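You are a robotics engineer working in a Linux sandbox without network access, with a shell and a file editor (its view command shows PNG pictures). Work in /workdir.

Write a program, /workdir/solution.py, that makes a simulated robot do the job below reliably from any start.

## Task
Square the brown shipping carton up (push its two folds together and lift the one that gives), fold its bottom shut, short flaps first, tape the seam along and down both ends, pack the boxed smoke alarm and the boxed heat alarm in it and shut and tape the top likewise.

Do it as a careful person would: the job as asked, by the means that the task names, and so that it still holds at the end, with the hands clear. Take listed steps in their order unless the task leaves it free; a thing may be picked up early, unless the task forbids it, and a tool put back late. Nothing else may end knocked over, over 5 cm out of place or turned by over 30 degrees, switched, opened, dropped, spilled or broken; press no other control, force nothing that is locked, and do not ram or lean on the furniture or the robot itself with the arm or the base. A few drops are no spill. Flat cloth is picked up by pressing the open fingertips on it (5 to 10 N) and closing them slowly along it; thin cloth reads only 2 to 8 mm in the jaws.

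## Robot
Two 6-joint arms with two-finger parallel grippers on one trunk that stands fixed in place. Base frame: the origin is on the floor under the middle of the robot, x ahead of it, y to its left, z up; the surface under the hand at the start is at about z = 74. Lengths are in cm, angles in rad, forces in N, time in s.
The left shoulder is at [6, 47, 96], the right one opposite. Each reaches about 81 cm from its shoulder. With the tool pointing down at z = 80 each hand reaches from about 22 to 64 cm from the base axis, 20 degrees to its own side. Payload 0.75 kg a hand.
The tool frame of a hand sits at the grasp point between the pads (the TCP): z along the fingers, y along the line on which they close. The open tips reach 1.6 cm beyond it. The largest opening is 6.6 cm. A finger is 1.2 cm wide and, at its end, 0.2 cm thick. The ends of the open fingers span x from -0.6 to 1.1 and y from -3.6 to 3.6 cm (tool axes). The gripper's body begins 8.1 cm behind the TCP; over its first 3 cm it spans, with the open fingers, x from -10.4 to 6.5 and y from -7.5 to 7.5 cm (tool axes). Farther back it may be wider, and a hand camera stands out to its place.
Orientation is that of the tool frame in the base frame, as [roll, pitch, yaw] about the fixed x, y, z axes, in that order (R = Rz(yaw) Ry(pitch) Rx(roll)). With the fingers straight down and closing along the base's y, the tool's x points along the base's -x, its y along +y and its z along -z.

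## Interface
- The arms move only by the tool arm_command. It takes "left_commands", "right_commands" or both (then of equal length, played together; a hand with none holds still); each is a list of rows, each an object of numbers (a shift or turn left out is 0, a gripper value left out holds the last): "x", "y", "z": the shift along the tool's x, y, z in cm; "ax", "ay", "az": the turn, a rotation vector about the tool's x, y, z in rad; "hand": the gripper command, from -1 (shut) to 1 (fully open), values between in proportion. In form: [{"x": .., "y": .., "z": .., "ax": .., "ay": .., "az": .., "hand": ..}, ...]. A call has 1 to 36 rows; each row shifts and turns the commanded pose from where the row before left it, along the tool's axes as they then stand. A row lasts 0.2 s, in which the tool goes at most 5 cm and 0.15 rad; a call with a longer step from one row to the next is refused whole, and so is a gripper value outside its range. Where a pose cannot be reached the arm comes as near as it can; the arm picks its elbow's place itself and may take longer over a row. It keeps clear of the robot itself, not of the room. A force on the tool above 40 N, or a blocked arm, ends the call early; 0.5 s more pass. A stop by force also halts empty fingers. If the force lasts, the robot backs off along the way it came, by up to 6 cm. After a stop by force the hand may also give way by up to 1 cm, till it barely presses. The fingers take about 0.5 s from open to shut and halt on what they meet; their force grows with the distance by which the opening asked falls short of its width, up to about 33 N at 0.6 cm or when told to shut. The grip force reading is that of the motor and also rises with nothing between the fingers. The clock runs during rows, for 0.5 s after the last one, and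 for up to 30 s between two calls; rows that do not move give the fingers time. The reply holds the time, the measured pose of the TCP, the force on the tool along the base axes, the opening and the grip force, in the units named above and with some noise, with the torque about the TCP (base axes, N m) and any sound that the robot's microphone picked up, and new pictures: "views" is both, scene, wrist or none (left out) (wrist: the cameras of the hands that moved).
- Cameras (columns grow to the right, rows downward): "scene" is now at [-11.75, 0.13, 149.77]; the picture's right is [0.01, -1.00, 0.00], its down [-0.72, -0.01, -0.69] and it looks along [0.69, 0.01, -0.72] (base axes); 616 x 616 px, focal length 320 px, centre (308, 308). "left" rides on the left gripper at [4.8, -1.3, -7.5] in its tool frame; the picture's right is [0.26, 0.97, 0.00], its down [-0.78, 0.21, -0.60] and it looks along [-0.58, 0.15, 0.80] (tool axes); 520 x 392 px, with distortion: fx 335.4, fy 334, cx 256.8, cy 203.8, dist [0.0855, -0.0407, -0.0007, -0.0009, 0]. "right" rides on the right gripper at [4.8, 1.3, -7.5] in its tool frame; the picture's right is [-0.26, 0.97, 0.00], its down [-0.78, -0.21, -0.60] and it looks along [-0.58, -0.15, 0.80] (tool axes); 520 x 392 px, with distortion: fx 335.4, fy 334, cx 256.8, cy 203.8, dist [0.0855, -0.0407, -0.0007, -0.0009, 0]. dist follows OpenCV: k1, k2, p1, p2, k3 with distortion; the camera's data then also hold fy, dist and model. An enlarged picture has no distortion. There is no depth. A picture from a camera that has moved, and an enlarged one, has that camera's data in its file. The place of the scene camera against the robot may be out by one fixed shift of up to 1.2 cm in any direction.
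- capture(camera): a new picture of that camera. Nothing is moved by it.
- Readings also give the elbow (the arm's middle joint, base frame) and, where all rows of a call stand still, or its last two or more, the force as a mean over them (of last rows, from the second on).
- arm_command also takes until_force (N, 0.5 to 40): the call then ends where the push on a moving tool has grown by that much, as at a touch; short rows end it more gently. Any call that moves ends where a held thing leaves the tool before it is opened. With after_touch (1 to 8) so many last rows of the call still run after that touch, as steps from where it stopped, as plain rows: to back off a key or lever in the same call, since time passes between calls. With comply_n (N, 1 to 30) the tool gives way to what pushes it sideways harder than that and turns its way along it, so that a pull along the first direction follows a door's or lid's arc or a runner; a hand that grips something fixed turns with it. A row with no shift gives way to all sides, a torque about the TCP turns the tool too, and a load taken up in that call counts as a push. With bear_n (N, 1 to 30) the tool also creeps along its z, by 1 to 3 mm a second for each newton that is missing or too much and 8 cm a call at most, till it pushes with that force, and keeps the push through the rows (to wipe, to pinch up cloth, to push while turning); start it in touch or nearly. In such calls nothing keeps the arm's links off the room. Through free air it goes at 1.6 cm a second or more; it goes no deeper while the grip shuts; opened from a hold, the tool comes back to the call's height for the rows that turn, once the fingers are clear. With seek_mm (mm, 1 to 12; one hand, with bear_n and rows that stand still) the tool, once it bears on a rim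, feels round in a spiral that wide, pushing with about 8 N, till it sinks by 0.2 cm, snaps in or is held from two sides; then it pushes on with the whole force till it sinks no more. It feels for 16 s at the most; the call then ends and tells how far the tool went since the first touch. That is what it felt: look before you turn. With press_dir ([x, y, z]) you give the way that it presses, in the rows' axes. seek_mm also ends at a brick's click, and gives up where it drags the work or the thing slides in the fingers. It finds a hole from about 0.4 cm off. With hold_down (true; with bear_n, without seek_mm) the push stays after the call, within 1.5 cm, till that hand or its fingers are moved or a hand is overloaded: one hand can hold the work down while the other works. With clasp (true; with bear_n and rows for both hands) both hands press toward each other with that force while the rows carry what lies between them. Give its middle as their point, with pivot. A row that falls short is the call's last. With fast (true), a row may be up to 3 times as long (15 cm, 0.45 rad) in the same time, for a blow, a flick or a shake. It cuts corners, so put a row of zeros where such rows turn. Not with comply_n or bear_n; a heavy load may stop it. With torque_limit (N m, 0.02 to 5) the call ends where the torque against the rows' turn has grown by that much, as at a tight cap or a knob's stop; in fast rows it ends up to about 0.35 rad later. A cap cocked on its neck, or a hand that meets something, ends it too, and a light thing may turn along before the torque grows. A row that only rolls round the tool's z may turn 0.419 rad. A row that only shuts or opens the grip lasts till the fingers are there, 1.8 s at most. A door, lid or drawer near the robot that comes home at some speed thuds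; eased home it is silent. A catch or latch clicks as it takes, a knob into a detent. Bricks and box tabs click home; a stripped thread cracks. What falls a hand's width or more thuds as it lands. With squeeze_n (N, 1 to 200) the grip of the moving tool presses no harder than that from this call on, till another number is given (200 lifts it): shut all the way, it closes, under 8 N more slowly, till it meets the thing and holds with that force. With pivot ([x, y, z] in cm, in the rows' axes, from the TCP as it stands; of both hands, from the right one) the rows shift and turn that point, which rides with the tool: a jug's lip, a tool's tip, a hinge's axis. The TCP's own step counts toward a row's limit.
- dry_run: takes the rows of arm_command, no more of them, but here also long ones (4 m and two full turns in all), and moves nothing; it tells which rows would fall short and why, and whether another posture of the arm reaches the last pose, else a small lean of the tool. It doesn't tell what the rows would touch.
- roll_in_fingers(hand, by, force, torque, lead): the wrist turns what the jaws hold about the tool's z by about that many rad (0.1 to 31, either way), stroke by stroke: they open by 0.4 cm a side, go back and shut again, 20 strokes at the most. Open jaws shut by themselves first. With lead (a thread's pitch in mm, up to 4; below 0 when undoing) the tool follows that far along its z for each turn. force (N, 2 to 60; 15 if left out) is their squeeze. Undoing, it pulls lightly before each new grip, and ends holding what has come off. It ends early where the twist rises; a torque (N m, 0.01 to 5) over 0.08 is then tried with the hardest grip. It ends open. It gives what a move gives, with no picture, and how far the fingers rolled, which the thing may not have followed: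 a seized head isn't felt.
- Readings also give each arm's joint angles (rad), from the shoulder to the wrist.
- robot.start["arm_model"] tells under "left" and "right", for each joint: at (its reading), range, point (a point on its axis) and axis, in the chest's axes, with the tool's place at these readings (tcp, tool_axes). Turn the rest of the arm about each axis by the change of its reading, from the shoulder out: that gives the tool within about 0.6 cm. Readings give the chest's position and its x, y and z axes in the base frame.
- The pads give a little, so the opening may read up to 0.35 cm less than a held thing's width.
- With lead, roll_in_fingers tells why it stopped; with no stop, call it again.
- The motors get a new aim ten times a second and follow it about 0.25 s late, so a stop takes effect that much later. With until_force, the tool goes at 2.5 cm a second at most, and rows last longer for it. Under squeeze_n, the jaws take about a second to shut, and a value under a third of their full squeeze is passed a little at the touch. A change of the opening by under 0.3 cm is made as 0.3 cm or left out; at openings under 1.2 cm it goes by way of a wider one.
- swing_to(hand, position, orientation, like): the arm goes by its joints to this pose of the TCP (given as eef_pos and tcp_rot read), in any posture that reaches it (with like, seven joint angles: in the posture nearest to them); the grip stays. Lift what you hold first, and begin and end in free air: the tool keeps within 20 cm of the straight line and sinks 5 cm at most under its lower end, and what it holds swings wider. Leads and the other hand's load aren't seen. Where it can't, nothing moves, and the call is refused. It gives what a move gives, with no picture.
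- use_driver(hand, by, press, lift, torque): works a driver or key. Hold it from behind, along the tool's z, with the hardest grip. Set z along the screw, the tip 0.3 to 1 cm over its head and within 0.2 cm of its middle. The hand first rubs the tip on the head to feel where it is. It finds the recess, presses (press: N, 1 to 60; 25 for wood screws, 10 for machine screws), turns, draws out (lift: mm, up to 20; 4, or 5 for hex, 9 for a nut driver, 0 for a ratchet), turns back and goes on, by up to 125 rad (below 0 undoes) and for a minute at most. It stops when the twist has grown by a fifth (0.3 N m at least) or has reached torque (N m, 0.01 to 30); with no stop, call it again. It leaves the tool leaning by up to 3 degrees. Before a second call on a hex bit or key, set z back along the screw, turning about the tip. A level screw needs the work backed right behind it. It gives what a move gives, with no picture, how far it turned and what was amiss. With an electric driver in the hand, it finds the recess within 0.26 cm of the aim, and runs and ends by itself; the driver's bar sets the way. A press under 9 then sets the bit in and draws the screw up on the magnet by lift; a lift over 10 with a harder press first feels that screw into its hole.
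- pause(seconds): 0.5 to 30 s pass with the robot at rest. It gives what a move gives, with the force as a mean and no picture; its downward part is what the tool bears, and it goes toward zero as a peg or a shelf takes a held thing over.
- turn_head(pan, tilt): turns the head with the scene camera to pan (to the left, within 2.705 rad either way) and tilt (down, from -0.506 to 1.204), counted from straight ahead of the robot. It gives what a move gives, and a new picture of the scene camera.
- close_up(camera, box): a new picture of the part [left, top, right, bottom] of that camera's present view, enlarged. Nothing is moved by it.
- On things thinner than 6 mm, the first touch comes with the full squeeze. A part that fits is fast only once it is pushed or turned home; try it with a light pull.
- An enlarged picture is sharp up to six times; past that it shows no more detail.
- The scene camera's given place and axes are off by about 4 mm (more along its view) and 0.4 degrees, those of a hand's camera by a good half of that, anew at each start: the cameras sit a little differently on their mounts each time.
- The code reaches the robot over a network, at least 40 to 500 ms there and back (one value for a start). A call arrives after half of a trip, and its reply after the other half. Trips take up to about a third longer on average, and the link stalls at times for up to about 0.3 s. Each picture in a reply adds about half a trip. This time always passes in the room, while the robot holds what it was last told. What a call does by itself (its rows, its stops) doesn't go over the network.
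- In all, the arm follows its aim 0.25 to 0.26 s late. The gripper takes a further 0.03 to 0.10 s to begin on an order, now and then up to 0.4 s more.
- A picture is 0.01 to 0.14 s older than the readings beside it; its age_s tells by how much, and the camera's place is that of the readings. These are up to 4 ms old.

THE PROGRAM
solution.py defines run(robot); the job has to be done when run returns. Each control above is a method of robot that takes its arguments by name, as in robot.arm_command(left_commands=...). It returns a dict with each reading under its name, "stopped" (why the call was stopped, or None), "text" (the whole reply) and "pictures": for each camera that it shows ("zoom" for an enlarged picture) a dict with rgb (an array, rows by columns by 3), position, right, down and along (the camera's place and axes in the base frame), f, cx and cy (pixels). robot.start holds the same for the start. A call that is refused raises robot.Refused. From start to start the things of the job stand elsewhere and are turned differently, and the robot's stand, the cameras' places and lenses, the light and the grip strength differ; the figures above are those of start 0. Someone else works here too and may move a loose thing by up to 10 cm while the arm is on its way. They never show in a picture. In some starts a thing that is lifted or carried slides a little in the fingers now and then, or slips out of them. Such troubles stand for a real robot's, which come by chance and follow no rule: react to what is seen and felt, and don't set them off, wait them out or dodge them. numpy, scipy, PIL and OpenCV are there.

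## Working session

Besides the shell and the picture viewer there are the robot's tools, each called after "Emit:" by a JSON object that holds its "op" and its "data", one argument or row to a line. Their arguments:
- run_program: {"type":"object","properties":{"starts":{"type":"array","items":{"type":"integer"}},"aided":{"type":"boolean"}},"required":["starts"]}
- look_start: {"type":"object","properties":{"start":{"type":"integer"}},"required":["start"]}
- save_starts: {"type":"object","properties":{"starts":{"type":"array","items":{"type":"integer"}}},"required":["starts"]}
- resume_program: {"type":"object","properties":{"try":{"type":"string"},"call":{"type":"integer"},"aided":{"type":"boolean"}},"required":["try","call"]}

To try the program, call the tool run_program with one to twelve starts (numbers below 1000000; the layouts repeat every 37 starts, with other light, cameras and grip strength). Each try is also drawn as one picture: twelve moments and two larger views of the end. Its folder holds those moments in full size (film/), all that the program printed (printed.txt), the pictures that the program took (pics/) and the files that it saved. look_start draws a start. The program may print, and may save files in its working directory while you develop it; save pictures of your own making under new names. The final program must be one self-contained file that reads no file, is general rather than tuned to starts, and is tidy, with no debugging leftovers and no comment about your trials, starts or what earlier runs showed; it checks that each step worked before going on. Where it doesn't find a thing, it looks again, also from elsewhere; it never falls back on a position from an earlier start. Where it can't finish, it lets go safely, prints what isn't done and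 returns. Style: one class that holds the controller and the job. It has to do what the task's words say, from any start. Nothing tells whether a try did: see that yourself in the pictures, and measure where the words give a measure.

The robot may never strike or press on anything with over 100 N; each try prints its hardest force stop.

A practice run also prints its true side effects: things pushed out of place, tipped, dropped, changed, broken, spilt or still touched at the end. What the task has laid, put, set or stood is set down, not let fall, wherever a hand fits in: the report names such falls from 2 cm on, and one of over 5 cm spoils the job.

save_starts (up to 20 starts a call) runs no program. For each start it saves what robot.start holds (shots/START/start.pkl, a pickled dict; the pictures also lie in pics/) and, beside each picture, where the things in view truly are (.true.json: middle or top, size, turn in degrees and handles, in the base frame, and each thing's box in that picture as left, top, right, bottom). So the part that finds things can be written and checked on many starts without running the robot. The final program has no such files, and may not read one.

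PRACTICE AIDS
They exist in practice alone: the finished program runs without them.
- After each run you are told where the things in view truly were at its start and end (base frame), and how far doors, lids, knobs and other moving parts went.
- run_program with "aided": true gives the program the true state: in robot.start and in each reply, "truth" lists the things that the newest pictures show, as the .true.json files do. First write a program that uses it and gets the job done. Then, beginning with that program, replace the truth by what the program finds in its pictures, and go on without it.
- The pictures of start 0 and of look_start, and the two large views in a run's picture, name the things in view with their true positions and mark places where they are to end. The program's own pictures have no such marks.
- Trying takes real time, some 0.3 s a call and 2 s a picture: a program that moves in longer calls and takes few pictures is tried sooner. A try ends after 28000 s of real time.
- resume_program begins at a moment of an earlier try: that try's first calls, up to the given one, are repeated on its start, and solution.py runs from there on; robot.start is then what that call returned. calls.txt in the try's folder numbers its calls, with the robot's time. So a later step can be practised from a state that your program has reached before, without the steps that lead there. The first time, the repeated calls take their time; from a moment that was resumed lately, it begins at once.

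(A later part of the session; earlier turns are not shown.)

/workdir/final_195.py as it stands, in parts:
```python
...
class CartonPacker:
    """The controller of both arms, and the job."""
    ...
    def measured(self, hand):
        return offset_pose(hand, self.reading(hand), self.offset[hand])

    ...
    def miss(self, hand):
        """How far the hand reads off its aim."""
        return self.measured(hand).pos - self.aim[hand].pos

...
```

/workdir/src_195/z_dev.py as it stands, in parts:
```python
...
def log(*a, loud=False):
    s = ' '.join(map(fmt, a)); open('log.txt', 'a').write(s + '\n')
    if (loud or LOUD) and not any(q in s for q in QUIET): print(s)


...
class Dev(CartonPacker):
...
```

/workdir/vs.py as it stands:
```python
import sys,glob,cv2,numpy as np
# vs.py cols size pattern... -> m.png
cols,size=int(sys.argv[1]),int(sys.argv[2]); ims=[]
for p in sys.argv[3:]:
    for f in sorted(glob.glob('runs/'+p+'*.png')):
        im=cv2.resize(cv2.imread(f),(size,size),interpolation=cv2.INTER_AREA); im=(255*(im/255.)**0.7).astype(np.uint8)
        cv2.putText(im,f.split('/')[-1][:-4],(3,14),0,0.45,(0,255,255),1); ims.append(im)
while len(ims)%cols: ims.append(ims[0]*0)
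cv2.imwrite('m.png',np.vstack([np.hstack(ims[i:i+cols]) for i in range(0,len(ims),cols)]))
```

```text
truly, parts that move: brown shipping carton front bottom flap turns from 90 (shut) to 0 (open) degrees: 0 at the start, -1.3 to 90.3 on the way, 90 at the end; brown shipping carton left bottom flap turns from 90 (shut) to 0 (open) degrees: 0 at the start, 0 to 103.3 on the way, 89.7 at the end; brown shipping carton back bottom flap turns from 90 (shut) to 0 (open) degrees: 0 at the start, -2.7 to 90.3 on the way, 90 at the end; brown shipping carton left wall turns from 90 (shut) to 0 (open) degrees: 2 at the start, 2 to 134.7 on the way, 89.7 at the end; brown shipping carton back wall turns from 90 (shut) to 0 (open) degrees: 178 at the start, 45.3 to 178 on the way, 90.3 at the end; brown shipping carton front top flap turns from 90 (shut) to 0 (open) degrees: 0 at the start, -7.1 to 90.3 on the way, 90.2 at the end; brown shipping carton left top flap turns from 90 (shut) to 0 (open) degrees: 0 at the start, 0 to 98 on the way, 89.9 at the end; brown shipping carton back top flap turns from 90 (shut) to 0 (open) degrees: 0 at the start, -6.1 to 90.3 on the way, 89.9 at the end

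start 259: the program ran to its end; ended at 1112 s after 617 calls; force stops 0; side effects: none; picture: runs/196_start259/film.png
truly, at the start (base frame, cm): brown shipping carton middle [39.0, -10.5, 74.2], turned -90.0 degrees; boxed smoke alarm middle [31.4, 16.4, 79.2], turned 143.0 degrees; brown shipping carton inside top [33.3, -10.5, 82.8], turned -90.0 degrees; boxed heat alarm middle [49.1, 19.3, 79.2], turned 123.0 degrees; brown shipping carton left bottom flap middle [28.8, -7.0, 74.9], turned to 0.0 degrees (shut 90.0, open 0.0); brown shipping carton front bottom flap middle [28.4, -10.5, 74.2], turned to 0.0 degrees (shut 90.0, open 0.0); brown shipping carton left wall middle [39.0, -7.0, 74.9], turned to 2.0 degrees (shut 90.0, open 0.0); brown shipping carton back bottom flap middle [28.4, -27.5, 75.2], turned to 0.0 degrees (shut 90.0, open 0.0); brown shipping carton back wall middle [39.0, -27.5, 75.2], turned to 178.0 degrees (shut 90.0, open 0.0); brown shipping carton left top flap middle [49.2, -7.0, 74.9], turned to 0.0 degrees (shut 90.0, open 0.0); brown shipping carton front top flap middle [49.6, -10.5, 74.2], turned to 0.0 degrees (shut 90.0, open 0.0); brown shipping carton back top flap middle [49.6, -27.5, 75.2], turned to 0.0 degrees (shut 90.0, open 0.0)
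truly, at the end (base frame, cm): brown shipping carton middle [43.5, -8.7, 80.5], turned -42.0 degrees; boxed smoke alarm middle [41.6, -19.1, 79.9], turned 132.0 degrees; brown shipping carton inside top [37.8, -15.2, 74.8], turned -42.0 degrees; boxed heat alarm middle [33.4, -11.5, 79.9], turned 132.0 degrees; brown shipping carton back top flap middle [34.9, -18.5, 86.8], turned to 90.2 degrees (shut 90.0, open 0.0); brown shipping carton right top flap middle [43.6, -20.4, 86.4], turned to 90.0 degrees (shut 90.0, open 0.0); brown shipping carton back wall middle [32.0, -21.7, 80.5], turned to 90.2 degrees (shut 90.0, open 0.0); brown shipping carton front top flap middle [40.6, -11.9, 86.8], turned to 90.3 degrees (shut 90.0, open 0.0); brown shipping carton left top flap middle [31.9, -10.0, 86.4], turned to 90.0 degrees (shut 90.0, open 0.0); brown shipping carton right wall middle [46.9, -23.3, 80.5], turned to 89.8 degrees (shut 90.0, open 0.0); red tape gun middle [43.5, -53.9, 76.9], turned 1.0 degrees
truly, parts that move: brown shipping carton left bottom flap turns from 90 (shut) to 0 (open) degrees: 0 at the start, 0 to 100.2 on the way, 89.7 at the end; brown shipping carton front bottom flap turns from 90 (shut) to 0 (open) degrees: 0 at the start, -3.2 to 90.3 on the way, 90 at the end; brown shipping carton left wall turns from 90 (shut) to 0 (open) degrees: 2 at the start, 2 to 135 on the way, 89.8 at the end; brown shipping carton back bottom flap turns from 90 (shut) to 0 (open) degrees: 0 at the start, -4.8 to 90.3 on the way, 90 at the end; brown shipping carton back wall turns from 90 (shut) to 0 (open) degrees: 178 at the start, 45 to 178 on the way, 90.2 at the end; brown shipping carton left top flap turns from 90 (shut) to 0 (open) degrees: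 0 at the start, 0 to 97.9 on the way, 90 at the end; brown shipping carton front top flap turns from 90 (shut) to 0 (open) degrees: 0 at the start, -10.5 to 90.3 on the way, 90.3 at the end; brown shipping carton back top flap turns from 90 (shut) to 0 (open) degrees: 0 at the start, -7.7 to 90.3 on the way, 90.2 at the end
trouble: the tape broke
trouble: a thing slipped out of the fingers
trouble: a thing slipped out of the fingers

start 260: the program ran to its end; ended at 1036 s after 473 calls; force stops 0; side effects: none; picture: runs/196_start260/film.png
truly, at the start (base frame, cm): brown shipping carton middle [47.3, -5.0, 74.2], turned -95.0 degrees; boxed smoke alarm middle [50.3, 18.6, 79.2], turned -113.0 degrees; brown shipping carton inside top [41.6, -4.5, 82.8], turned -95.0 degrees; boxed heat alarm middle [39.5, 30.4, 79.2], turned -177.0 degrees; brown shipping carton left bottom flap middle [37.4, -0.6, 74.9], turned to 0.0 degrees (shut 90.0, open 0.0); brown shipping carton front bottom flap middle [36.7, -4.1, 74.2], turned to 0.0 degrees (shut 90.0, open 0.0); brown shipping carton back bottom flap middle [35.2, -21.0, 75.2], turned to 0.0 degrees (shut 90.0, open 0.0); brown shipping carton left wall middle [47.6, -1.5, 74.9], turned to 2.0 degrees (shut 90.0, open 0.0); brown shipping carton back wall middle [45.8, -21.9, 75.2], turned to 178.0 degrees (shut 90.0, open 0.0); brown shipping carton left top flap middle [57.8, -2.5, 74.9], turned to 0.0 degrees (shut 90.0, open 0.0); brown shipping carton front top flap middle [57.9, -6.0, 74.2], turned to 0.0 degrees (shut 90.0, open 0.0); brown shipping carton back top flap middle [56.4, -22.9, 75.2], turned to 0.0 degrees (shut 90.0, open 0.0)
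truly, at the end (base frame, cm): brown shipping carton middle [43.3, -8.5, 80.5], turned -43.0 degrees; boxed smoke alarm middle [33.8, -10.5, 79.9], turned 138.0 degrees; boxed heat alarm middle [41.8, -18.4, 79.9], turned 138.0 degrees; brown shipping carton back top flap middle [34.4, -18.0, 86.8], turned to 90.1 degrees (shut 90.0, open 0.0); brown shipping carton right top flap middle [43.1, -20.2, 86.4], turned to 90.0 degrees (shut 90.0, open 0.0); brown shipping carton back wall middle [31.5, -21.2, 80.5], turned to 90.2 degrees (shut 90.0, open 0.0); brown shipping carton right wall middle [46.3, -23.2, 80.5], turned to 89.8 degrees (shut 90.0, open 0.0); brown shipping carton front top flap middle [40.4, -11.6, 86.8], turned to 90.2 degrees (shut 90.0, open 0.0); brown shipping carton left top flap middle [31.7, -9.4, 86.4], turned to 90.0 degrees (shut 90.0, open 0.0); red tape gun middle [49.2, -42.6, 76.9], turned 12.0 degrees
truly, parts that move: brown shipping carton left bottom flap turns from 90 (shut) to 0 (open) degrees: 0 at the start, 0 to 104.7 on the way, 89.7 at the end; brown shipping carton front bottom flap turns from 90 (shut) to 0 (open) degrees: 0 at the start, -4.2 to 90.3 on the way, 90 at the end; brown shipping carton back bottom flap turns from 90 (shut) to 0 (open) degrees: 0 at the start, -3 to 90.3 on the way, 90 at the end; brown shipping carton left wall turns from 90 (shut) to 0 (open) degrees: 2 at the start, 2 to 135 on the way, 89.8 at the end; brown shipping carton back wall turns from 90 (shut) to 0 (open) degrees: 178 at the start, 45 to 178 on the way, 90.2 at the end; brown shipping carton left top flap turns from 90 (shut) to 0 (open) degrees: 0 at the start, 0 to 97.9 on the way, 90 at the end; brown shipping carton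 front top flap turns from 90 (shut) to 0 (open) degrees: 0 at the start, -6.6 to 90.3 on the way, 90.2 at the end; brown shipping carton back top flap turns from 90 (shut) to 0 (open) degrees: 0 at the start, -7.5 to 90.3 on the way, 90.1 at the end
```

```bash
cd /workdir && cp final_195.py solution.py; python3 - <<'EOF'
import cv2,glob,numpy as np
ims=[]
for d in sorted(glob.glob('runs/196_start*')):
    e=cv2.imread(d+'/far_wall.png'); e=e[0:300,60:460]
    e=(255*(e/255.)**0.6).astype(np.uint8)
    cv2.putText(e,d.split('start')[1],(4,290),0,0.8,(0,255,255),2); ims.append(e)
cv2.imwrite('m.png',np.vstack([np.hstack(ims[i:i+4]) for i in range(0,12,4)]))
EOF
```

```text
(no output)
```

View /workdir/m.png

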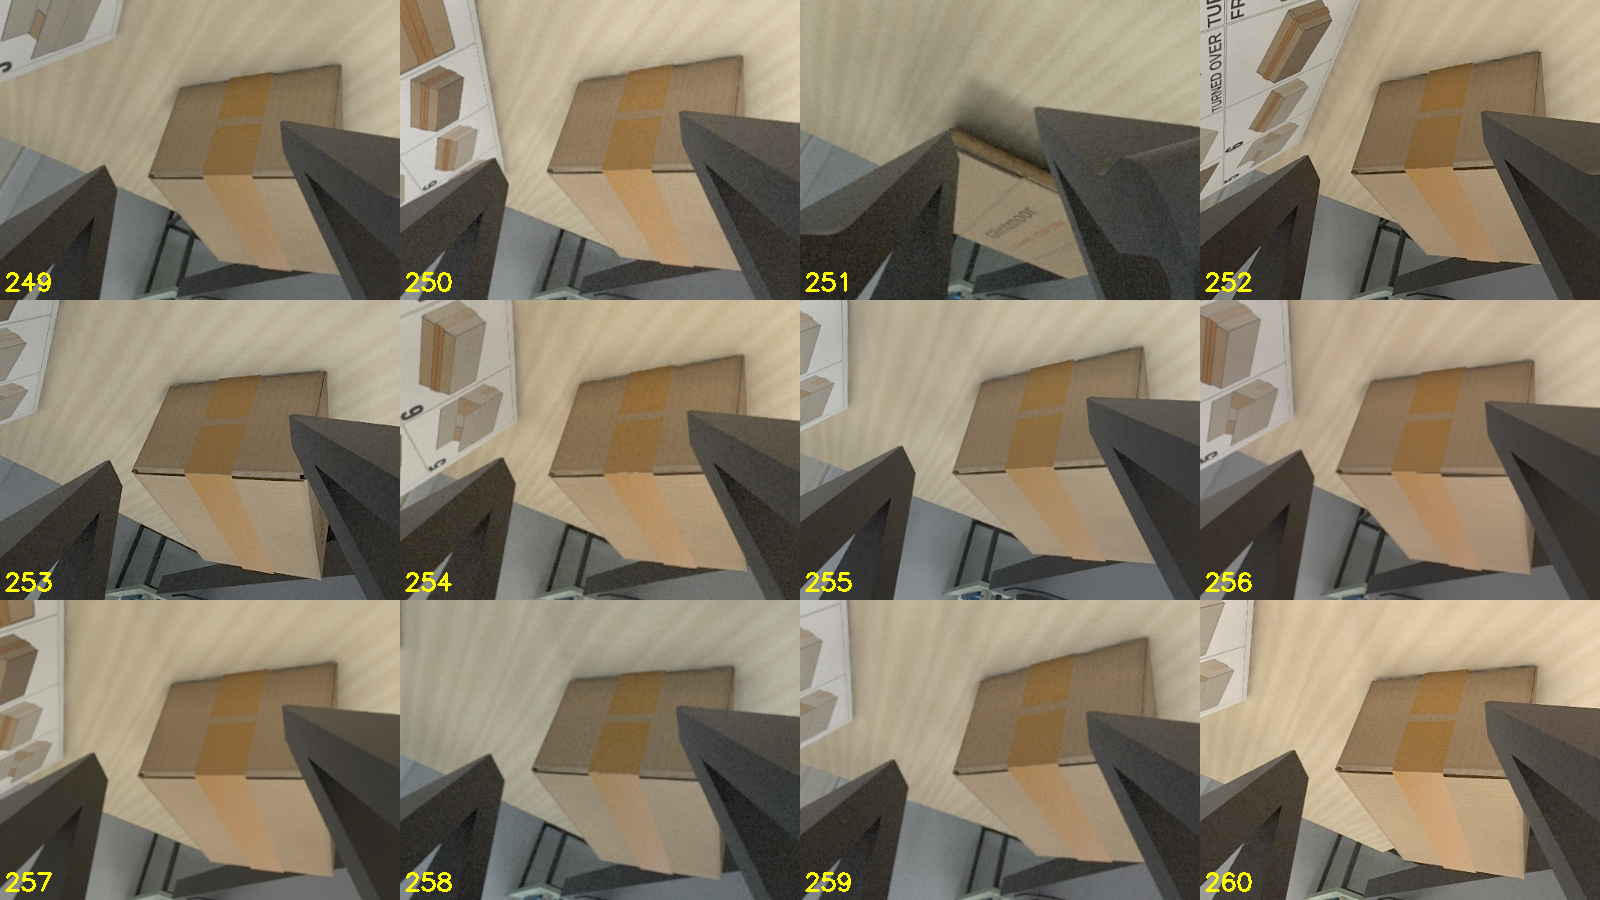

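View /workdir/runs/196_start251/film.png

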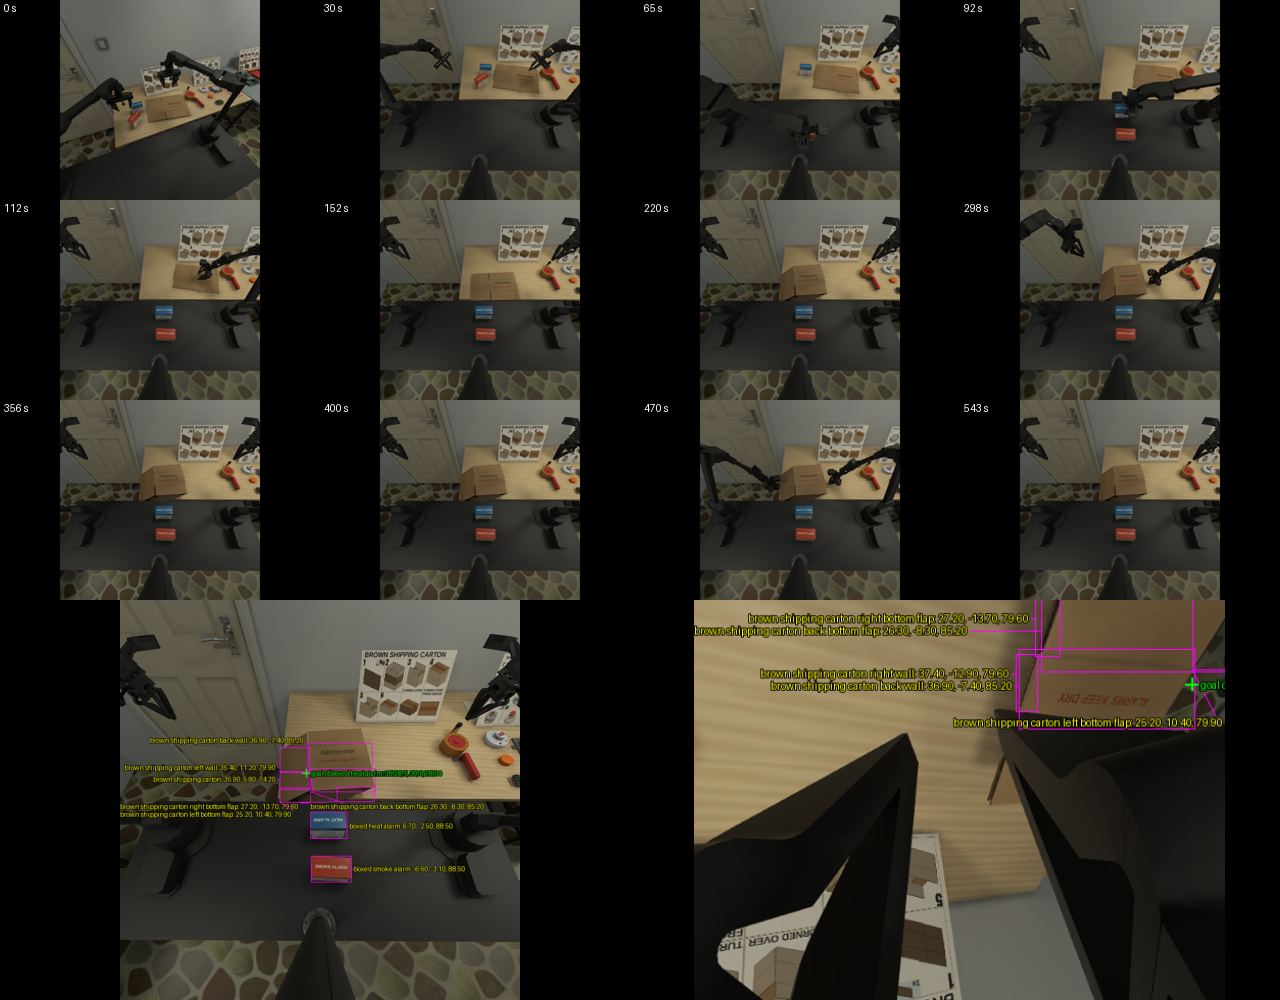

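```bash
cd /workdir && sed -n 70,150p runs/196_start251/calls.txt | awk '{printf "%s %s %s | ", $1,$2,$4} NR%6==0{print ""}'; echo; ls runs/196_start251/pics/*.png | xargs -n1 basename | sed -n 26,60p | tr '\n' ' '; grep -n -A32 '    def drag(' final_195.py; grep -n -A22 '    def touch_down' final_195.py; grep -n -A14 '    def find_tube' final_195.py; grep -n -A16 '    def confirm' final_195.py
```

```text
70 97.8 arm_command | 71 99.2 arm_command | 72 104.8 arm_command | 73 104.8 capture | 74 105.1 close_up | 75 105.3 capture | 
76 105.5 close_up | 77 105.7 capture | 78 106.3 close_up | 79 109.3 arm_command | 80 110.8 arm_command | 81 111.6 arm_command | 
82 111.7 close_up | 83 113.1 arm_command | 84 114.1 arm_command | 85 115.1 arm_command | 86 116.1 arm_command | 87 117.1 arm_command | 
88 122.3 arm_command | 89 125.1 arm_command | 90 127.9 arm_command | 91 128.0 capture | 92 128.5 close_up | 93 132.7 arm_command | 
94 134.1 arm_command | 95 134.9 arm_command | 96 135.7 arm_command | 97 135.7 close_up | 98 137.2 arm_command | 99 138.4 arm_command | 
100 139.4 arm_command | 101 140.4 arm_command | 102 141.4 arm_command | 103 142.4 arm_command | 104 143.4 arm_command | 105 145.4 arm_command | 
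106 148.2 arm_command | 107 151.8 arm_command | 108 151.9 capture | 109 152.5 close_up | 110 155.6 arm_command | 111 157.8 arm_command | 
112 158.7 arm_command | 113 159.6 arm_command | 114 159.6 close_up | 115 160.7 arm_command | 116 161.7 arm_command | 117 162.7 arm_command | 
118 163.7 arm_command | 119 164.7 arm_command | 120 165.7 arm_command | 121 167.3 arm_command | 122 168.5 arm_command | 123 169.8 arm_command | 
124 171.8 arm_command | 125 175.7 arm_command | 126 175.7 capture | 127 176.4 close_up | 128 179.9 arm_command | 129 181.9 arm_command | 
130 182.0 close_up | 131 185.3 arm_command | 132 188.1 arm_command | 133 191.5 arm_command | 134 192.9 arm_command | 135 195.6 arm_command | 
136 196.4 arm_command | 137 198.9 arm_command | 138 200.3 arm_command | 139 201.5 arm_command | 140 203.1 arm_command | 141 204.1 arm_command | 
142 208.1 arm_command | 143 210.7 arm_command | 144 212.3 arm_command | 145 213.3 arm_command | 146 215.9 arm_command | 147 218.3 arm_command | 
148 219.1 swing_to | 149 219.9 swing_to | 150 220.0 capture | 
070_zoom.png 089_scene.png 090_zoom.png 091_scene.png 092_zoom.png 093_scene.png 094_zoom.png 099_zoom.png 109_scene.png 110_zoom.png 116_zoom.png 129_scene.png 130_zoom.png 135_zoom.png 149_scene.png 150_zoom.png 153_zoom.png 177_scene.png 178_zoom.png 184_zoom.png 214_scene.png 215_zoom.png 221_zoom.png 250_scene.png 251_zoom.png 257_zoom.png 286_scene.png 287_zoom.png 292_zoom.png 321_scene.png 322_zoom.png 328_zoom.png 357_scene.png 358_zoom.png 362_zoom.png 698:    def drag(self, name, start, goal, contacts, hover):
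699-        """Slides a thing under open fingertips; `contacts` has each hand's point and axes in the thing's frame."""
700-        def pressing(place, heights, press=0.0):
701-            aims = {}
702-            for (hand, (spot, rot)), height in zip(contacts.items(), np.broadcast_to(heights, len(contacts))):
703-                pull = 0.4 * unit(goal.at(*spot) - start.at(*spot) + 0.01)
704-                aims[hand] = Aim.touching(place.at(*spot) + height * UP, place.rot @ rot, LOWER_CORNER, OPEN,
705-                                          press * (pull - UP))
706-            return aims
707-
708-        self.travel(**{hand: drawn_in(hand, aim) for hand, aim in pressing(start, 14).items()})
709-        self.move(**pressing(start, hover))
710-        self.settle(*contacts)
711-        self.confirm(name)
712-        self.move(0.5, **pressing(start, 0.6))
713-        self.touch_down(*contacts)
714-        levels = [min(self.aim[hand].pos[2] - aim.pos[2], 0.1) for hand, aim in pressing(start, 0).items()]
715-        self.move_both([pressing(start.toward(goal, share), levels, 9) for share in np.linspace(0, 1, 5)], 1.2)
716-        self.lift(16, *contacts)
717-        self.go_home(*contacts)
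718-
719-    def drag_fallen(self, name, start, goal, hand, top):
720-        """Slides a thing by a spot on its top, with the hand leaning toward its shoulder as far as suits the arm."""
721-        def ease(rot):
722-            room = clearance(outline_at(Aim.touching(start.at(*top), start.rot @ rot, LOWER_CORNER)), *DECK_BLOCK)
723-            margin = min(self.hovering(hand, start, top, rot, 8), self.hovering(hand, goal, top, rot, 16))
724-            return min(margin, room / 20, 0.15)
725-
726-        x, y, _ = start.toward(goal, 0.5).local(SHOULDER[hand])
727-        rots = [rz(np.degrees(np.arctan2(-y, -x))) @ ry(-lean) @ DOWN for lean in (25, 15, 35, 45, 0, -15)]
728-        self.drag(name, start, goal, {hand: (top, max(rots, key=ease))}, 2.5)
729-
730-    def clasp(self, name, clasping, way, squeeze):
661:    def touch_down(self, *hands):
662-        """Lowers hands until both their motors and their lag tell of a touch, and aims them at where they rest."""
663-        def rests(hand):
664-            force = self.reply[hand + "_force"][2]
665-            lags = self.felt(hand)[2] > 5 or self.miss(hand)[2] > 0.45
666-            return force > friction.setdefault(hand, force) + 2.5 and lags
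667-
668-        free, friction = hands, {}
669-        for _ in range(18):
670-            self.move(0.11, **{hand: self.aim[hand].shifted(-0.2 * UP) for hand in free})
671-            free = [hand for hand in free if not rests(hand)]
672-            if not free:
673-                self.aim.update({hand: self.aim[hand].shifted(self.miss(hand)[2] * UP) for hand in hands})
674-                return
675-        raise Trouble("a hand found nothing to rest on")
676-
677-    def grip(self, hand, width, put_back):
678-        self.play({hand: [self.aim[hand]._replace(jaw=0)] * 3})
679-        if abs(self.opening(hand) - width) > 0.6:
680-            raise Trouble(f"the {hand} hand missed what it was to take")
681-        self.gripping, self.put_back = hand, put_back
682-
683-    def release(self, hand, jaw=OPEN):
951:    def find_tube(self, guess=None):
952-        """The place of the lying carton, and the angle of its short walls."""
953-        spots = cuboid(range(24, 60, 4), range(-44, 24, 4), [TABLE])
954-        tube, angle = self.find("carton", tube_shape, spots, range(-45, 46, 15), [[2], [25], [55], [88]], guess)
955-        return tube, np.clip(angle, 0, 135)
956-
957-    def find_carton(self, end, is_open=False):
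958-        """Notes where the carton stands with that end up; gives how far its upper long flaps are bent in."""
959-        spots = cuboid(range(22, 60, 3), range(-36, 20, 3), [HINGES[end]])
960-        shape, bend = partial(carton_shape, hinges=HINGES[end]), 0 if is_open else 62
961-        place = self.carton.level(HINGES[end])
962-        yaws = place.yaw + np.arange(-45, 46, 15)
963-        self.carton, bend = self.find("carton", shape, spots, yaws, [[bend]], (place, bend))
964-        return bend
965-
916:    def confirm(self, name):
917-        """Checks that a thing is where it was found, as far as the hands next to it let that be seen."""
918-        shape, place = self.seen[name]
919-        view = self.look_at(shape, place)
920-        best = view.fit(shape, place)[0]
921-        (area, share), (best_area, _) = view.cover(shape, place), view.cover(shape, best)
922-        leeway = 1.2 if name == "carton" else 0.5
923-        if share < 0.05 or best_area > min(1.1 * area + 1.5, area + 18) and best.distance(place) > leeway:
924-            raise Trouble(f"the {name} has been moved")
925-
926-    def find_box(self, name):
927-        return self.find(name, box_shape(BOXES[name], self.bands[name]), BOX_SPOTS, range(0, 180, 30))[0]
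928-
929-    def find_fallen(self, name):
930-        """The place of a box or the gun if it looks more as if it had fallen over than as it should."""
931-        def best(shape):
932-            guess = self.look().search(shape, spots, range(0, 360, 30), [()])
```

```bash
cd /workdir && R=196_start251/pics; python3 vs.py 4 400 $R/093_ $R/094_ $R/099_ $R/109_ $R/110_ $R/116_ $R/129_ $R/130_ $R/135_ $R/149_ $R/150_ $R/153_; sed -n 878,915p final_195.py
```

```text
            self.offset = dict(zip(SIDE, values[6:].reshape(2, 6) * JOINT_PLAY))
            for hand, reading, view, pixel in sightings:
                view.correct(self.correction)
                pose = offset_pose(hand, reading, self.offset[hand])
                tip = pose.pos + pose.rot @ SEEN_TIP
                yield (view.pixels(tip) - pixel) / view.scale(tip)

        def errors(values):
            spreads = np.ravel(list(misses(values))) / 0.12
            return np.r_[spreads / (1 + spreads ** 2 / 4) ** 0.25, values]

        sightings = []
        for _ in range(3):
            self.offset = {hand: np.zeros(6) for hand in SIDE}
            sightings += self.sight_fingertips()
            for limit in (1.0, 0.5, 0.5):
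                values = least_squares(errors, np.zeros(18)).x
                sightings = [seen for seen, miss in zip(sightings, list(misses(values))) if np.hypot(*miss) < limit]
            if all(sum(seen[0] == hand for seen in sightings) >= 7 for hand in SIDE):
                self.overview = None
                return
        raise Trouble("the fingertips were not seen clearly")

    def find(self, name, shape, spots, yaws, forms=((),), guess=None):
        """Looks for a thing where it is expected, then all over, then with the head turned; gives place and form."""
        for gaze in ((), (), (0.35, 0.95), (-0.45, 0.95)):
            if gaze:
                self.face(*gaze)
            guess = guess or self.look().search(shape, spots, yaws, forms)
            *found, share = self.look_at(shape, *guess).fit(shape, *guess) if guess else [0]
            if gaze:
                self.face()
            if share > 0.3 and found[0].distance(guess[0]) < 5:
                self.seen[name] = (lambda eye: shape(eye, *found[1:])), found[0]
                return found
            guess = None
        raise Trouble(f"the {name} was not found")
```

View /workdir/m.png

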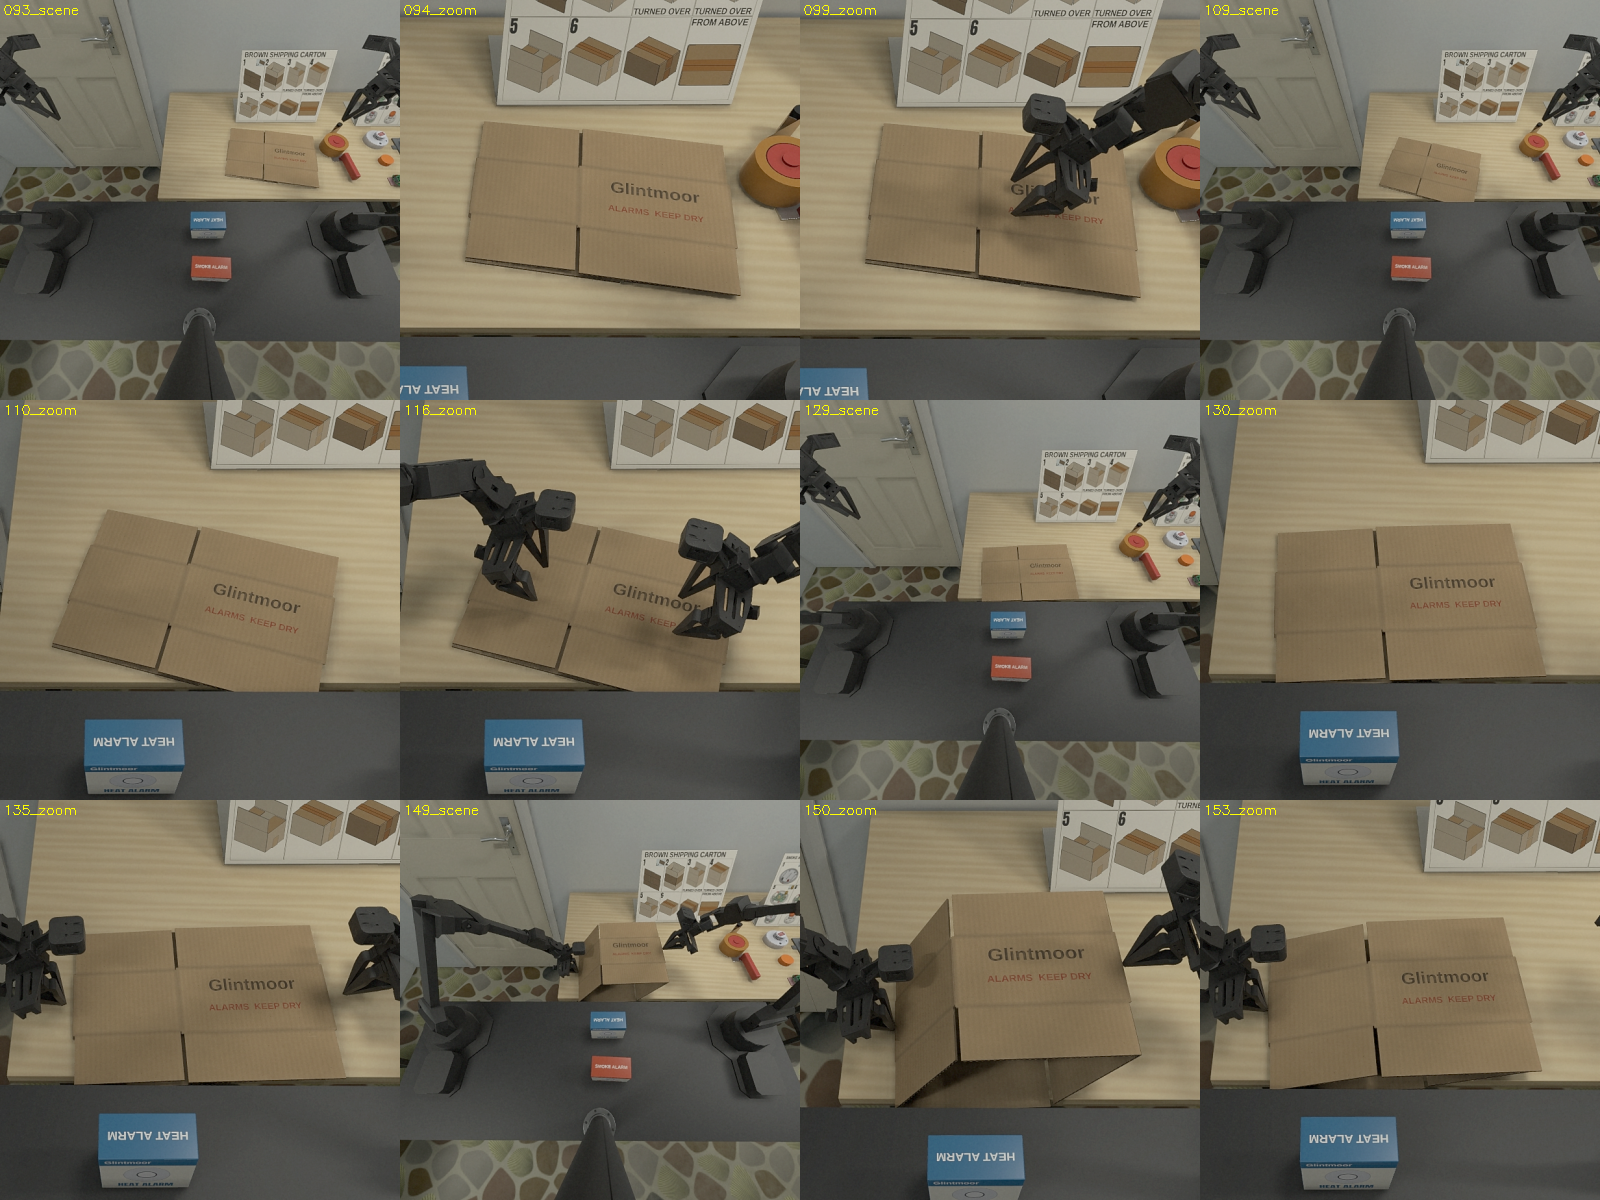

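```bash
cd /workdir && cat src/z_dev.py; cat build.py; sed -n '/def clear_hands/,/def persist/p' final_195.py; sed -n '/    def play/,/    def move(/p' final_195.py
```

```text
# ============================================================================ DEV
import sys, base64, json, pickle, time, traceback
np.set_printoptions(precision=2, suppress=True, linewidth=170)
STATE, FIRST, LAST, NOTES, LOUD = None, 0, 99, True, False
#CONFIG


def fmt(x):
    if isinstance(x, Place): return '(%.1f %.1f %.1f|%.0f)' % (*x.origin, x.yaw)
    if isinstance(x, (float, np.floating)): return '%.2f' % x
    return str(x)


QUIET, CLIPS, ROLLS = (), {}, True


def log(*a, loud=False):
    s = ' '.join(map(fmt, a)); open('log.txt', 'a').write(s + '\n')
    if (loud or LOUD) and not any(q in s for q in QUIET): print(s)


class Counting:
    def __init__(self, robot, n):
        self._r, self.n, self.start, self.Refused, self.heard, self.T, self.pic = robot, n, robot.start, robot.Refused, [], {}, None

    def __getattr__(self, name):
        def call(**kw):
            self.n += 1
            r = getattr(self._r, name)(**kw)
            if r.get('pictures'):
                self.pic = next(iter(r['pictures'].values())); self.truth = r.get('truth') or []
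                self.T = {t['name'].replace('brown shipping carton ', ''): t for t in self.truth}
            for l in r['text'].split('\n'):
                if l.startswith('heard'):
                    self.heard.append(l[7:])
                    if set(l[7:].replace(',', ' ').split()) - {'rip', 'snap'}: log('  HEARD', self.n, l[:100], loud=True)
                elif name not in ('dry_run', 'capture', 'close_up', 'turn_head') and not l.startswith(('hardest', 'stops so', 'time', 'left_', 'right_', 'chest', 'head', 'left joints', 'right joints', 'truth')) and l.strip():
                    log('  TEXT', self.n, l[:110], loud='left the tool' not in l)
            return r
        return call


def true_place(T, name, guess):
    if name in BOXES:
        t = T['boxed ' + name]; return Place(vec(*t['centre'][:2], t['foot_top_z'][0]), guess.yaw + wrap(t['yaw'] - guess.yaw, 180))
    if name == 'tape gun':
        t = T['red tape gun']; return Place(vec(*t['centre'][:2], TABLE), t['yaw'])
    if name == 'carton' and guess.origin[2] > 75: return true_carton(T, guess)
    t = T['inside']; p = Place(vec(*t['top'][:2], TABLE), t['yaw'] + 90)
    return Place(p.at(5.7, -8.5, 0), p.yaw)


class Dev(CartonPacker):
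    def save(self, tag, **more):
        cam, name = self.robot.pic, 'g%03d_%s' % (self.robot.n, tag.replace(' ', '_'))
        cv2.imwrite(name + '.png', cam['rgb'][:, :, ::-1])
        json.dump({k: (v.tolist() if hasattr(v, 'tolist') else v) for k, v in cam.items() if k != 'rgb'} | {'truth': self.robot.truth, 'corr': self.correction.tolist(), 'tint': self.table_tint.tolist(), 'read': {k: v for k, v in self.reply.items() if k.startswith(('left', 'right'))}} | more, open(name + '.json', 'w'))

    def state(self):
        T = self.robot.T; g = lambda n, k='now': T.get(n, {}).get(k)
        try: c = fmt(true_carton(T, self.carton))
        except Exception: c = ''
        r = lambda x: '-' if x is None else '%.0f' % x
        if 'back wall' in T and 'left wall' in T and abs(g('left wall', 'centre')[2] - 88.9) > 0.5 and (g('left bottom flap') or 0) < 5: c += ' %s %s' % (np.array(g('left wall', 'centre')), np.array(g('back wall', 'centre')))
        return f"| {c} wall {r(g('left wall'))} B {' '.join(r(g(n + ' bottom flap')) for n in ('left', 'right', 'front', 'back'))} T {' '.join(r(g(n + ' top flap')) for n in ('left', 'right', 'front', 'back'))}" + self.gun_state()

    def gun_state(self):
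        t = self.robot.T.get('red tape gun')
        if not t or t['centre'][2] < 82 or 'handles' not in t: return ''
        try: K = true_carton(self.robot.T, self.carton)
        except Exception: return ''
        c, h = K.local(np.array(t['centre']))[0], K.local(np.array(t['handles'][0]))[0]
        return ' gun x %.1f tilt %s' % (c + (c - h) * 1.5, t.get('tilt'))

    def note(self, tag, *a, loud=False):
        s = ''
        if tag == 'seen':
            if isinstance(a[1], Place):
                self.save(a[0], place=[*a[1].origin, a[1].yaw])
                try:
                    t = true_place(self.robot.T, a[0], a[1]); e = (a[1].origin - t.origin)[:2]; s = 'ERR %.2f %.2f %.1f' % (*e, wrap(a[1].yaw - t.yaw))
                    if a[0] in ('carton', 'lying carton'): s += ' ' + self.state()
                except Exception: pass
        elif tag in ('tip', 'box held', 'gun held'): self.save(tag, offset=[o.tolist() for o in self.offset.values()])
        elif tag == 'still': self.save(tag, place=[*a[0].origin, a[0].yaw])
        elif tag not in ('roll', 'calibrated') and not tag.startswith('q ') and (NOTES is True or any(tag.startswith(n) for n in NOTES) or tag in ('end', 'failed', 'retry')):
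            self.look(self.carton.origin if self.carton else vec(38, -10, 80), 30); self.save(tag); s = self.state()
        log(self.robot.n, tag, *a, ' '.join(self.robot.heard), s, loud=loud); self.robot.heard.clear()

    def command_for(self, hand, aim):
        out = super().command_for(hand, aim)
        q = inverse(hand, aim.pos, aim.rot); low = JOINT_LOW + vec(0, 0, 0.22, 0, -0.1, 0)
        m = np.r_[q - low, JOINT_HIGH - q]; m[2] -= 0.15
        if m.min() < 0.03:
            who = '/'.join(f.name for f in traceback.extract_stack()[-8:-1] if f.name not in ('play', 'move', 'move_both', '<listcomp>', 'persist', '<lambda>', 'run', '<module>'))
            key = who, hand, int(m.argmin())
            if m.min() < CLIPS.get(key, 1) - 0.03: CLIPS[key] = m.min(); log('  CLIP', self.robot.n, who, hand, int(m.argmin()), m.min(), aim.pos)
        return out

    def roll(self, *legs, **kw):
        out = super().roll(*legs, **kw)
        if not ROLLS or len(legs[-1]) < 4 or legs[-1][2] == -5 and 0.1 < legs[-1][1] and legs[-1][3][1] == 0 or 0 < legs[-1][1] + 9 < 7.5 and 20 < legs[-1][2] < 60: return out
        try:
            self.look(self.carton.origin, 30); T = self.robot.T; t = T['red tape gun']; K = true_carton(T, self.carton)
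            d = np.array(t['handles'][0]) - np.array(t['centre']); pose = self.measured('right'); F = Frame.held(pose, self.gun_grasp)
            def res(v):
                R = Rotation.from_rotvec(v).as_matrix() @ F.rot; x = R[:, 0]; y = np.degrees(v) @ pose.rot
                return np.r_[(R @ vec(-9.4, -1.69, 0) - d) / 0.05, (np.degrees(np.arccos(R[2, 2])) - t['tilt']) / 0.3, wrap(np.degrees(np.arctan2(x[1], x[0])) - t['yaw']) / 0.3, (y[0] + 0.15 * y[2]) / 1.5]
            s = least_squares(res, np.zeros(3)); R = Rotation.from_rotvec(s.x).as_matrix() @ F.rot
            ro = K.local(np.array(t['centre']) + R @ (GUN_ROLLER - GUN_MIDDLE)); mo = K.local(F.origin + F.rot @ GUN_ROLLER)
            log('  R', *map(float, legs[-1][:3]), *ro, mo[0], *np.degrees(s.x) @ pose.rot, K.local(self.carton.origin)[0], wrap(self.carton.yaw - K.yaw))
        except Exception as e: log('  RERR', repr(e))
        return out

    def checkpoint(self, tag):
        st = {k: v for k, v in self.__dict__.items() if k not in ('robot', 'reply', 'overview', 'put_back', 'gun_rest', 'rises', 'endings', 'seen', 'play')}
        plain = lambda v: ({'_t': type(v).__name__, 'v': tuple(v)} if isinstance(v, (Aim, Place)) else {k: plain(x) for k, x in v.items()} if isinstance(v, dict) else v)
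        open('cp_%03d_%s.b64' % (self.robot.n, tag.replace(' ', '_')), 'wb').write(base64.b64encode(pickle.dumps((self.robot.n, plain(st)))))
        log('==', self.robot.n, 't=%.0f' % self.reply['time'], tag)


def true_carton(T, guess):
    yaws = [np.degrees(np.arctan2(t['axis'][1], t['axis'][0])) for n, t in T.items() if 'flap' in n and n[0] in 'fb']
    yaws = yaws or [np.degrees(np.arctan2(t['axis'][1], t['axis'][0])) + 90 for n, t in T.items() if 'flap' in n]
    yaw = guess.yaw + np.mean([wrap(y + 90 - guess.yaw, 180) for y in yaws])
    walls = {n: np.array(T[n]['centre']) for n in ('left wall', 'right wall', 'back wall', 'brown shipping carton') if n in T}
    for a, b in (('left wall', 'right wall'), ('back wall', 'brown shipping carton')):
        if a in walls and b in walls: return Place((walls[a] + walls[b]) / 2, yaw)
    cs = []
    for n, w in walls.items():
        d = rz(yaw) @ (vec(0, 12.17, 0) if n[0] in 'lr' else vec(8.67, 0, 0))
        cs.append(min((w + d, w - d), key=lambda c: np.linalg.norm((c - guess.origin)[:2])))
    return Place(np.mean(cs, axis=0), yaw)


def run(robot):
    n, st = pickle.loads(base64.b64decode(STATE)) if STATE else (0, {})
    job = Dev(Counting(robot, n))
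    rich = lambda v: ({'Aim': Aim, 'Place': Place}[v['_t']](*v['v']) if '_t' in v else {k: rich(x) for k, x in v.items()}) if isinstance(v, dict) else v
    job.__dict__.update(rich(st))
    if 'gun_rest' in st: job.gun_home = job.gun_rest
    try:
        if 'custom' in globals(): return custom(job)
        for i, (name, step) in enumerate(job.steps()):
            if FIRST <= i <= LAST:
                job.checkpoint('%d %s' % (i, name)); step()
        job.checkpoint('%d end' % (LAST + 1)); job.note('end', loud=True)
    except Exception:
        log('FAILED', repr(sys.exc_info()[1])[:200], [f'{f.name}:{f.lineno}' for f in traceback.extract_tb(sys.exc_info()[2])][1:], loud=True); job.note('failed', loud=True)
import sys,glob,re
# build.py final | build.py [first last] [cp=run:call] [truth=0] [notes=a,b] [x=file]
parts=''.join(open(f).read() for f in sorted(glob.glob('src/[a-f]_*.py')))
a=sys.argv[1:]
if a==['final']:
    parts=re.sub(r'\n *self\.(note|checkpoint)\(.*','',parts)
    open('solution.py','w').write(parts.rstrip()+'\n'); sys.exit()
o=dict(x.split('=') for x in a if '=' in x); n=[int(x) for x in a if '=' not in x]
cfg=''
if n: cfg+='FIRST,LAST=%d,%d\n'%tuple(n)
if 'cp' in o:
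    r,c=o['cp'].split(':'); f=glob.glob('runs/%s*/cp_%03d_*'%(r,int(c)))[0]; print(f); cfg+='STATE=%r\n'%open(f).read()
if 'loud' in o: cfg+='LOUD=True\n'
if 'notes' in o: cfg+='NOTES=%r\n'%[x for x in o['notes'].split(',') if x]
open('solution.py','w').write(parts+open('src/z_dev.py').read().replace('#CONFIG',cfg)+(open(o['x']).read() if 'x' in o else ''))
    def clear_hands(self):
        """Puts back what is held and takes both hands out of the way."""
        holder = self.gripping
        if holder and self.opening(holder) > 1:
            self.rise(holder, self.measured(holder), 118)
            self.retreat(OTHER[holder])
            self.regain_commands()
            with suppress(Trouble):
                self.put_back()
        self.gripping = None
        for hand in SIDE:
            if np.linalg.norm(self.measured(hand).pos - HOME[hand].pos) > 3:
                self.retreat(hand)

    def persist(self, action, *args, tries=4):
    def play(self, steps):
        """Runs one row per aim; `steps` has a list of equal length for each moving hand."""
        hands = list(steps)
        poses, sources = [[self.commanded[hand] for hand in hands]], []
        for index, aims in enumerate(zip(*steps.values())):
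            before, after = poses[-1], [self.command_for(hand, aim) for hand, aim in zip(hands, aims)]
            parts = max(a.steps_to(b, 4.9, 0.145) for a, b in zip(before, after))
            poses += [[a.toward(b, (i + 1) / parts) for a, b in zip(before, after)] for i in range(parts)]
            sources += [index] * parts
        for first in range(0, len(sources), 36):
            chunk = poses[first:first + 37]
            self.reply = self.robot.arm_command(**{
                hand + "_commands": [self.row(hand, a[i], b[i]) for a, b in zip(chunk, chunk[1:])]
                for i, hand in enumerate(hands)})
            self.heard += re.findall("rip|snap", "".join(re.findall("heard:.*", self.reply["text"])))
            if self.reply["stopped"] or "out of reach" in self.reply["text"]:
                row = re.search(r"row (\d+)", self.reply["stopped"] or "")
                done = sources[min(first + int(row.group(1)), len(sources) - 1)] if row else 0
                rest = {hand: aims[done:] for hand, aims in steps.items()}
                return self.after_stop(rest)
            self.commanded.update(zip(hands, chunk[-1]))
        self.aim.update({hand: aims[-1] for hand, aims in steps.items()})

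    def after_stop(self, rest):
        """Goes on if the jaws merely lost touch with something that they were pushing."""
        reason, aims = self.reply["stopped"], dict(self.aim)
        for hand in SIDE if reason else rest:
            self.restart_from(hand, self.reading(hand))
            self.adrift.add(hand)
            self.jaw[hand] = None
        if not reason or "left the tool" not in reason:
            raise Trouble(reason or "a pose was out of reach")
        if self.gripping and f"({self.gripping} hand)" in reason:
            self.gripping = None
            raise Trouble("a thing slipped out of the fingers")
        count = len(next(iter(rest.values())))
        self.play({hand: rest.get(hand, [aims[hand]] * count) for hand in SIDE})

    def row(self, hand, before, after):
        values = np.r_[(after.pos - before.pos) @ before.rot, rotvec(before.rot.T @ after.rot)]
        row = dict(zip(("x", "y", "z", "ax", "ay", "az"), values.tolist()))
        if after.jaw is not None and after.jaw != self.jaw[hand]:
            self.jaw[hand] = after.jaw
            row["hand"] = 2 * after.jaw / OPEN - 1
        return row

    def move(self, speed=3.0, **ways):
```

```bash
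cd /workdir && for s in 29 66 103 140 177 214; do for d in runs/*_start$s; do [ -f $d/log.txt ] && { echo "== $d"; grep -E 'bend|bent|swung|pushed' $d/log.txt | cut -c1-260 | head -9; }; done; done | tail -42
```

```text
168 bend alone [-0.32  0.16 -0.17]  
== runs/173_start29
== runs/128_start66
126 q pushed 0.59 0.13 0.59 0.88  
128 swung [  0.31 -32.66  14.72]  
133 bend in [-0.08  0.2  -0.  ]  
134 bend 60 [0.06 0.27 0.35] [ 0.48 -0.12  0.6 ]  
137 bend 85 [-0.15  0.8   0.81] [0.45 0.26 1.07]  
138 bend open [-0.16  0.74  0.83] [0.44 0.01 1.07]  
139 bend pressed [-0.34  0.4  -0.06] [0.42 0.   1.07]  
141 bend alone [-0.36  0.39 -0.14]  
142 bent [0.03 0.09 0.4 ]  
== runs/139_start103
128 q pushed 0.55 0.19 0.55 1.03  
130 swung [  0.5  -32.82  14.75]  
137 bend in [0.11 0.02 0.01]  
138 bend 60 [0.28 0.12 0.43] [-0.16 -0.18  0.57]  
140 bend 85 [-0.06  0.36  0.17] [-0.13  0.1   1.04]  
141 bend open [-0.12  0.37  0.24] [-0.13  0.    1.04]  
142 bend pressed [-0.03  0.31 -0.  ] [-0.13 -0.01  1.04]  
144 bend alone [-0.06  0.28 -0.07]  
145 bent [0.2  0.14 0.42]  
== runs/159_start140
123 q pushed 0.59 0.18 0.59 1.01  
125 swung [  0.31 -32.87  14.72]  
132 bend in [ 0.15 -0.15  0.03]  
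133 bend 60 [ 0.11 -0.07  0.28] [ 0.51 -0.31  0.59]  
135 bend 85 [-0.12  0.13  0.17] [0.55 0.11 1.12]  
136 bend open [-0.21  0.24  0.13] [0.55 0.   1.12]  
137 bend pressed [-0.21  0.25 -0.07] [ 0.55 -0.    1.12]  
139 bend alone [-0.27  0.27 -0.13]  
140 bent [-0.02 -0.12  0.35]  
== runs/172_start177
119 q pushed 0.53 0.19 0.51 1.08  
121 swung [  0.51 -32.83  14.67]  
128 bend in [ 0.14 -0.05 -0.06]  
129 bend 60 [ 0.29 -0.03  0.25] [ 0.06 -0.27  0.54]  
131 bend 85 [-0.06  0.23  0.09] [0.04 0.11 1.  ]  
132 bend open [-0.12  0.24  0.1 ] [0.04 0.   1.  ]  
133 bend pressed [-0.02  0.32 -0.05] [ 0.04 -0.    1.  ]  
135 bend alone [-0.08  0.3  -0.15]  
136 bent [ 0.13 -0.07  0.33]  
```

```bash
cd /workdir && cat > x26.py <<'EOF'

_play = CartonPacker.play
def play(self, steps):
    try:
        _play(self, steps)
    finally:
        who = [f.name for f in traceback.extract_stack()]
        if 'bend_square' in who or 'clear_hands' in who or 'flank' in who:
            r = self.reply
            log('  F', self.robot.n, who[-3], 'L', np.array(r['left_force']), self.measured('left').pos, self.miss('left'), 'R', np.array(r['right_force']), self.measured('right').pos, self.miss('right'))
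Dev.play = play
EOF
python3 build.py 0 2 notes=bend,bent x=x26.py; sed -n '/    def rise/,/    def clear_hands/p' final_195.py
```

```text
    def rise(self, hand, pose, level):
        """Takes a hand up from a pose to that level, or as far as its arm reaches."""
        way = [drawn_in(hand, pose.shifted(height * UP)) for height in np.arange(0, max(level - pose.pos[2], 5), 2)]
        with suppress(Trouble):
            self.move(2.5, **{hand: way[:1] + list(takewhile(lambda aim: joint_margin(hand, [aim]) > -0.05, way))})

    def retreat(self, hand):
        """Lets go of whatever a hand touches and takes it out of the way."""
        self.trim[hand] = np.zeros(6)
        eased = self.measured(hand).shifted(0.3 * UP)
        opened = eased._replace(jaw=min(self.opening(hand) + 2.5, OPEN))
        backed = opened.shifted(-3 * opened.rot[:, 2])
        for aims in ([eased, eased, opened, opened], [backed]):
            with suppress(Trouble):
                self.move(2.0, **{hand: aims})
        self.rise(hand, backed, 110)
        try:
            self.go_home(hand)
        except Trouble:
            self.swing(hand, HOME[hand])

    def clear_hands(self):
```

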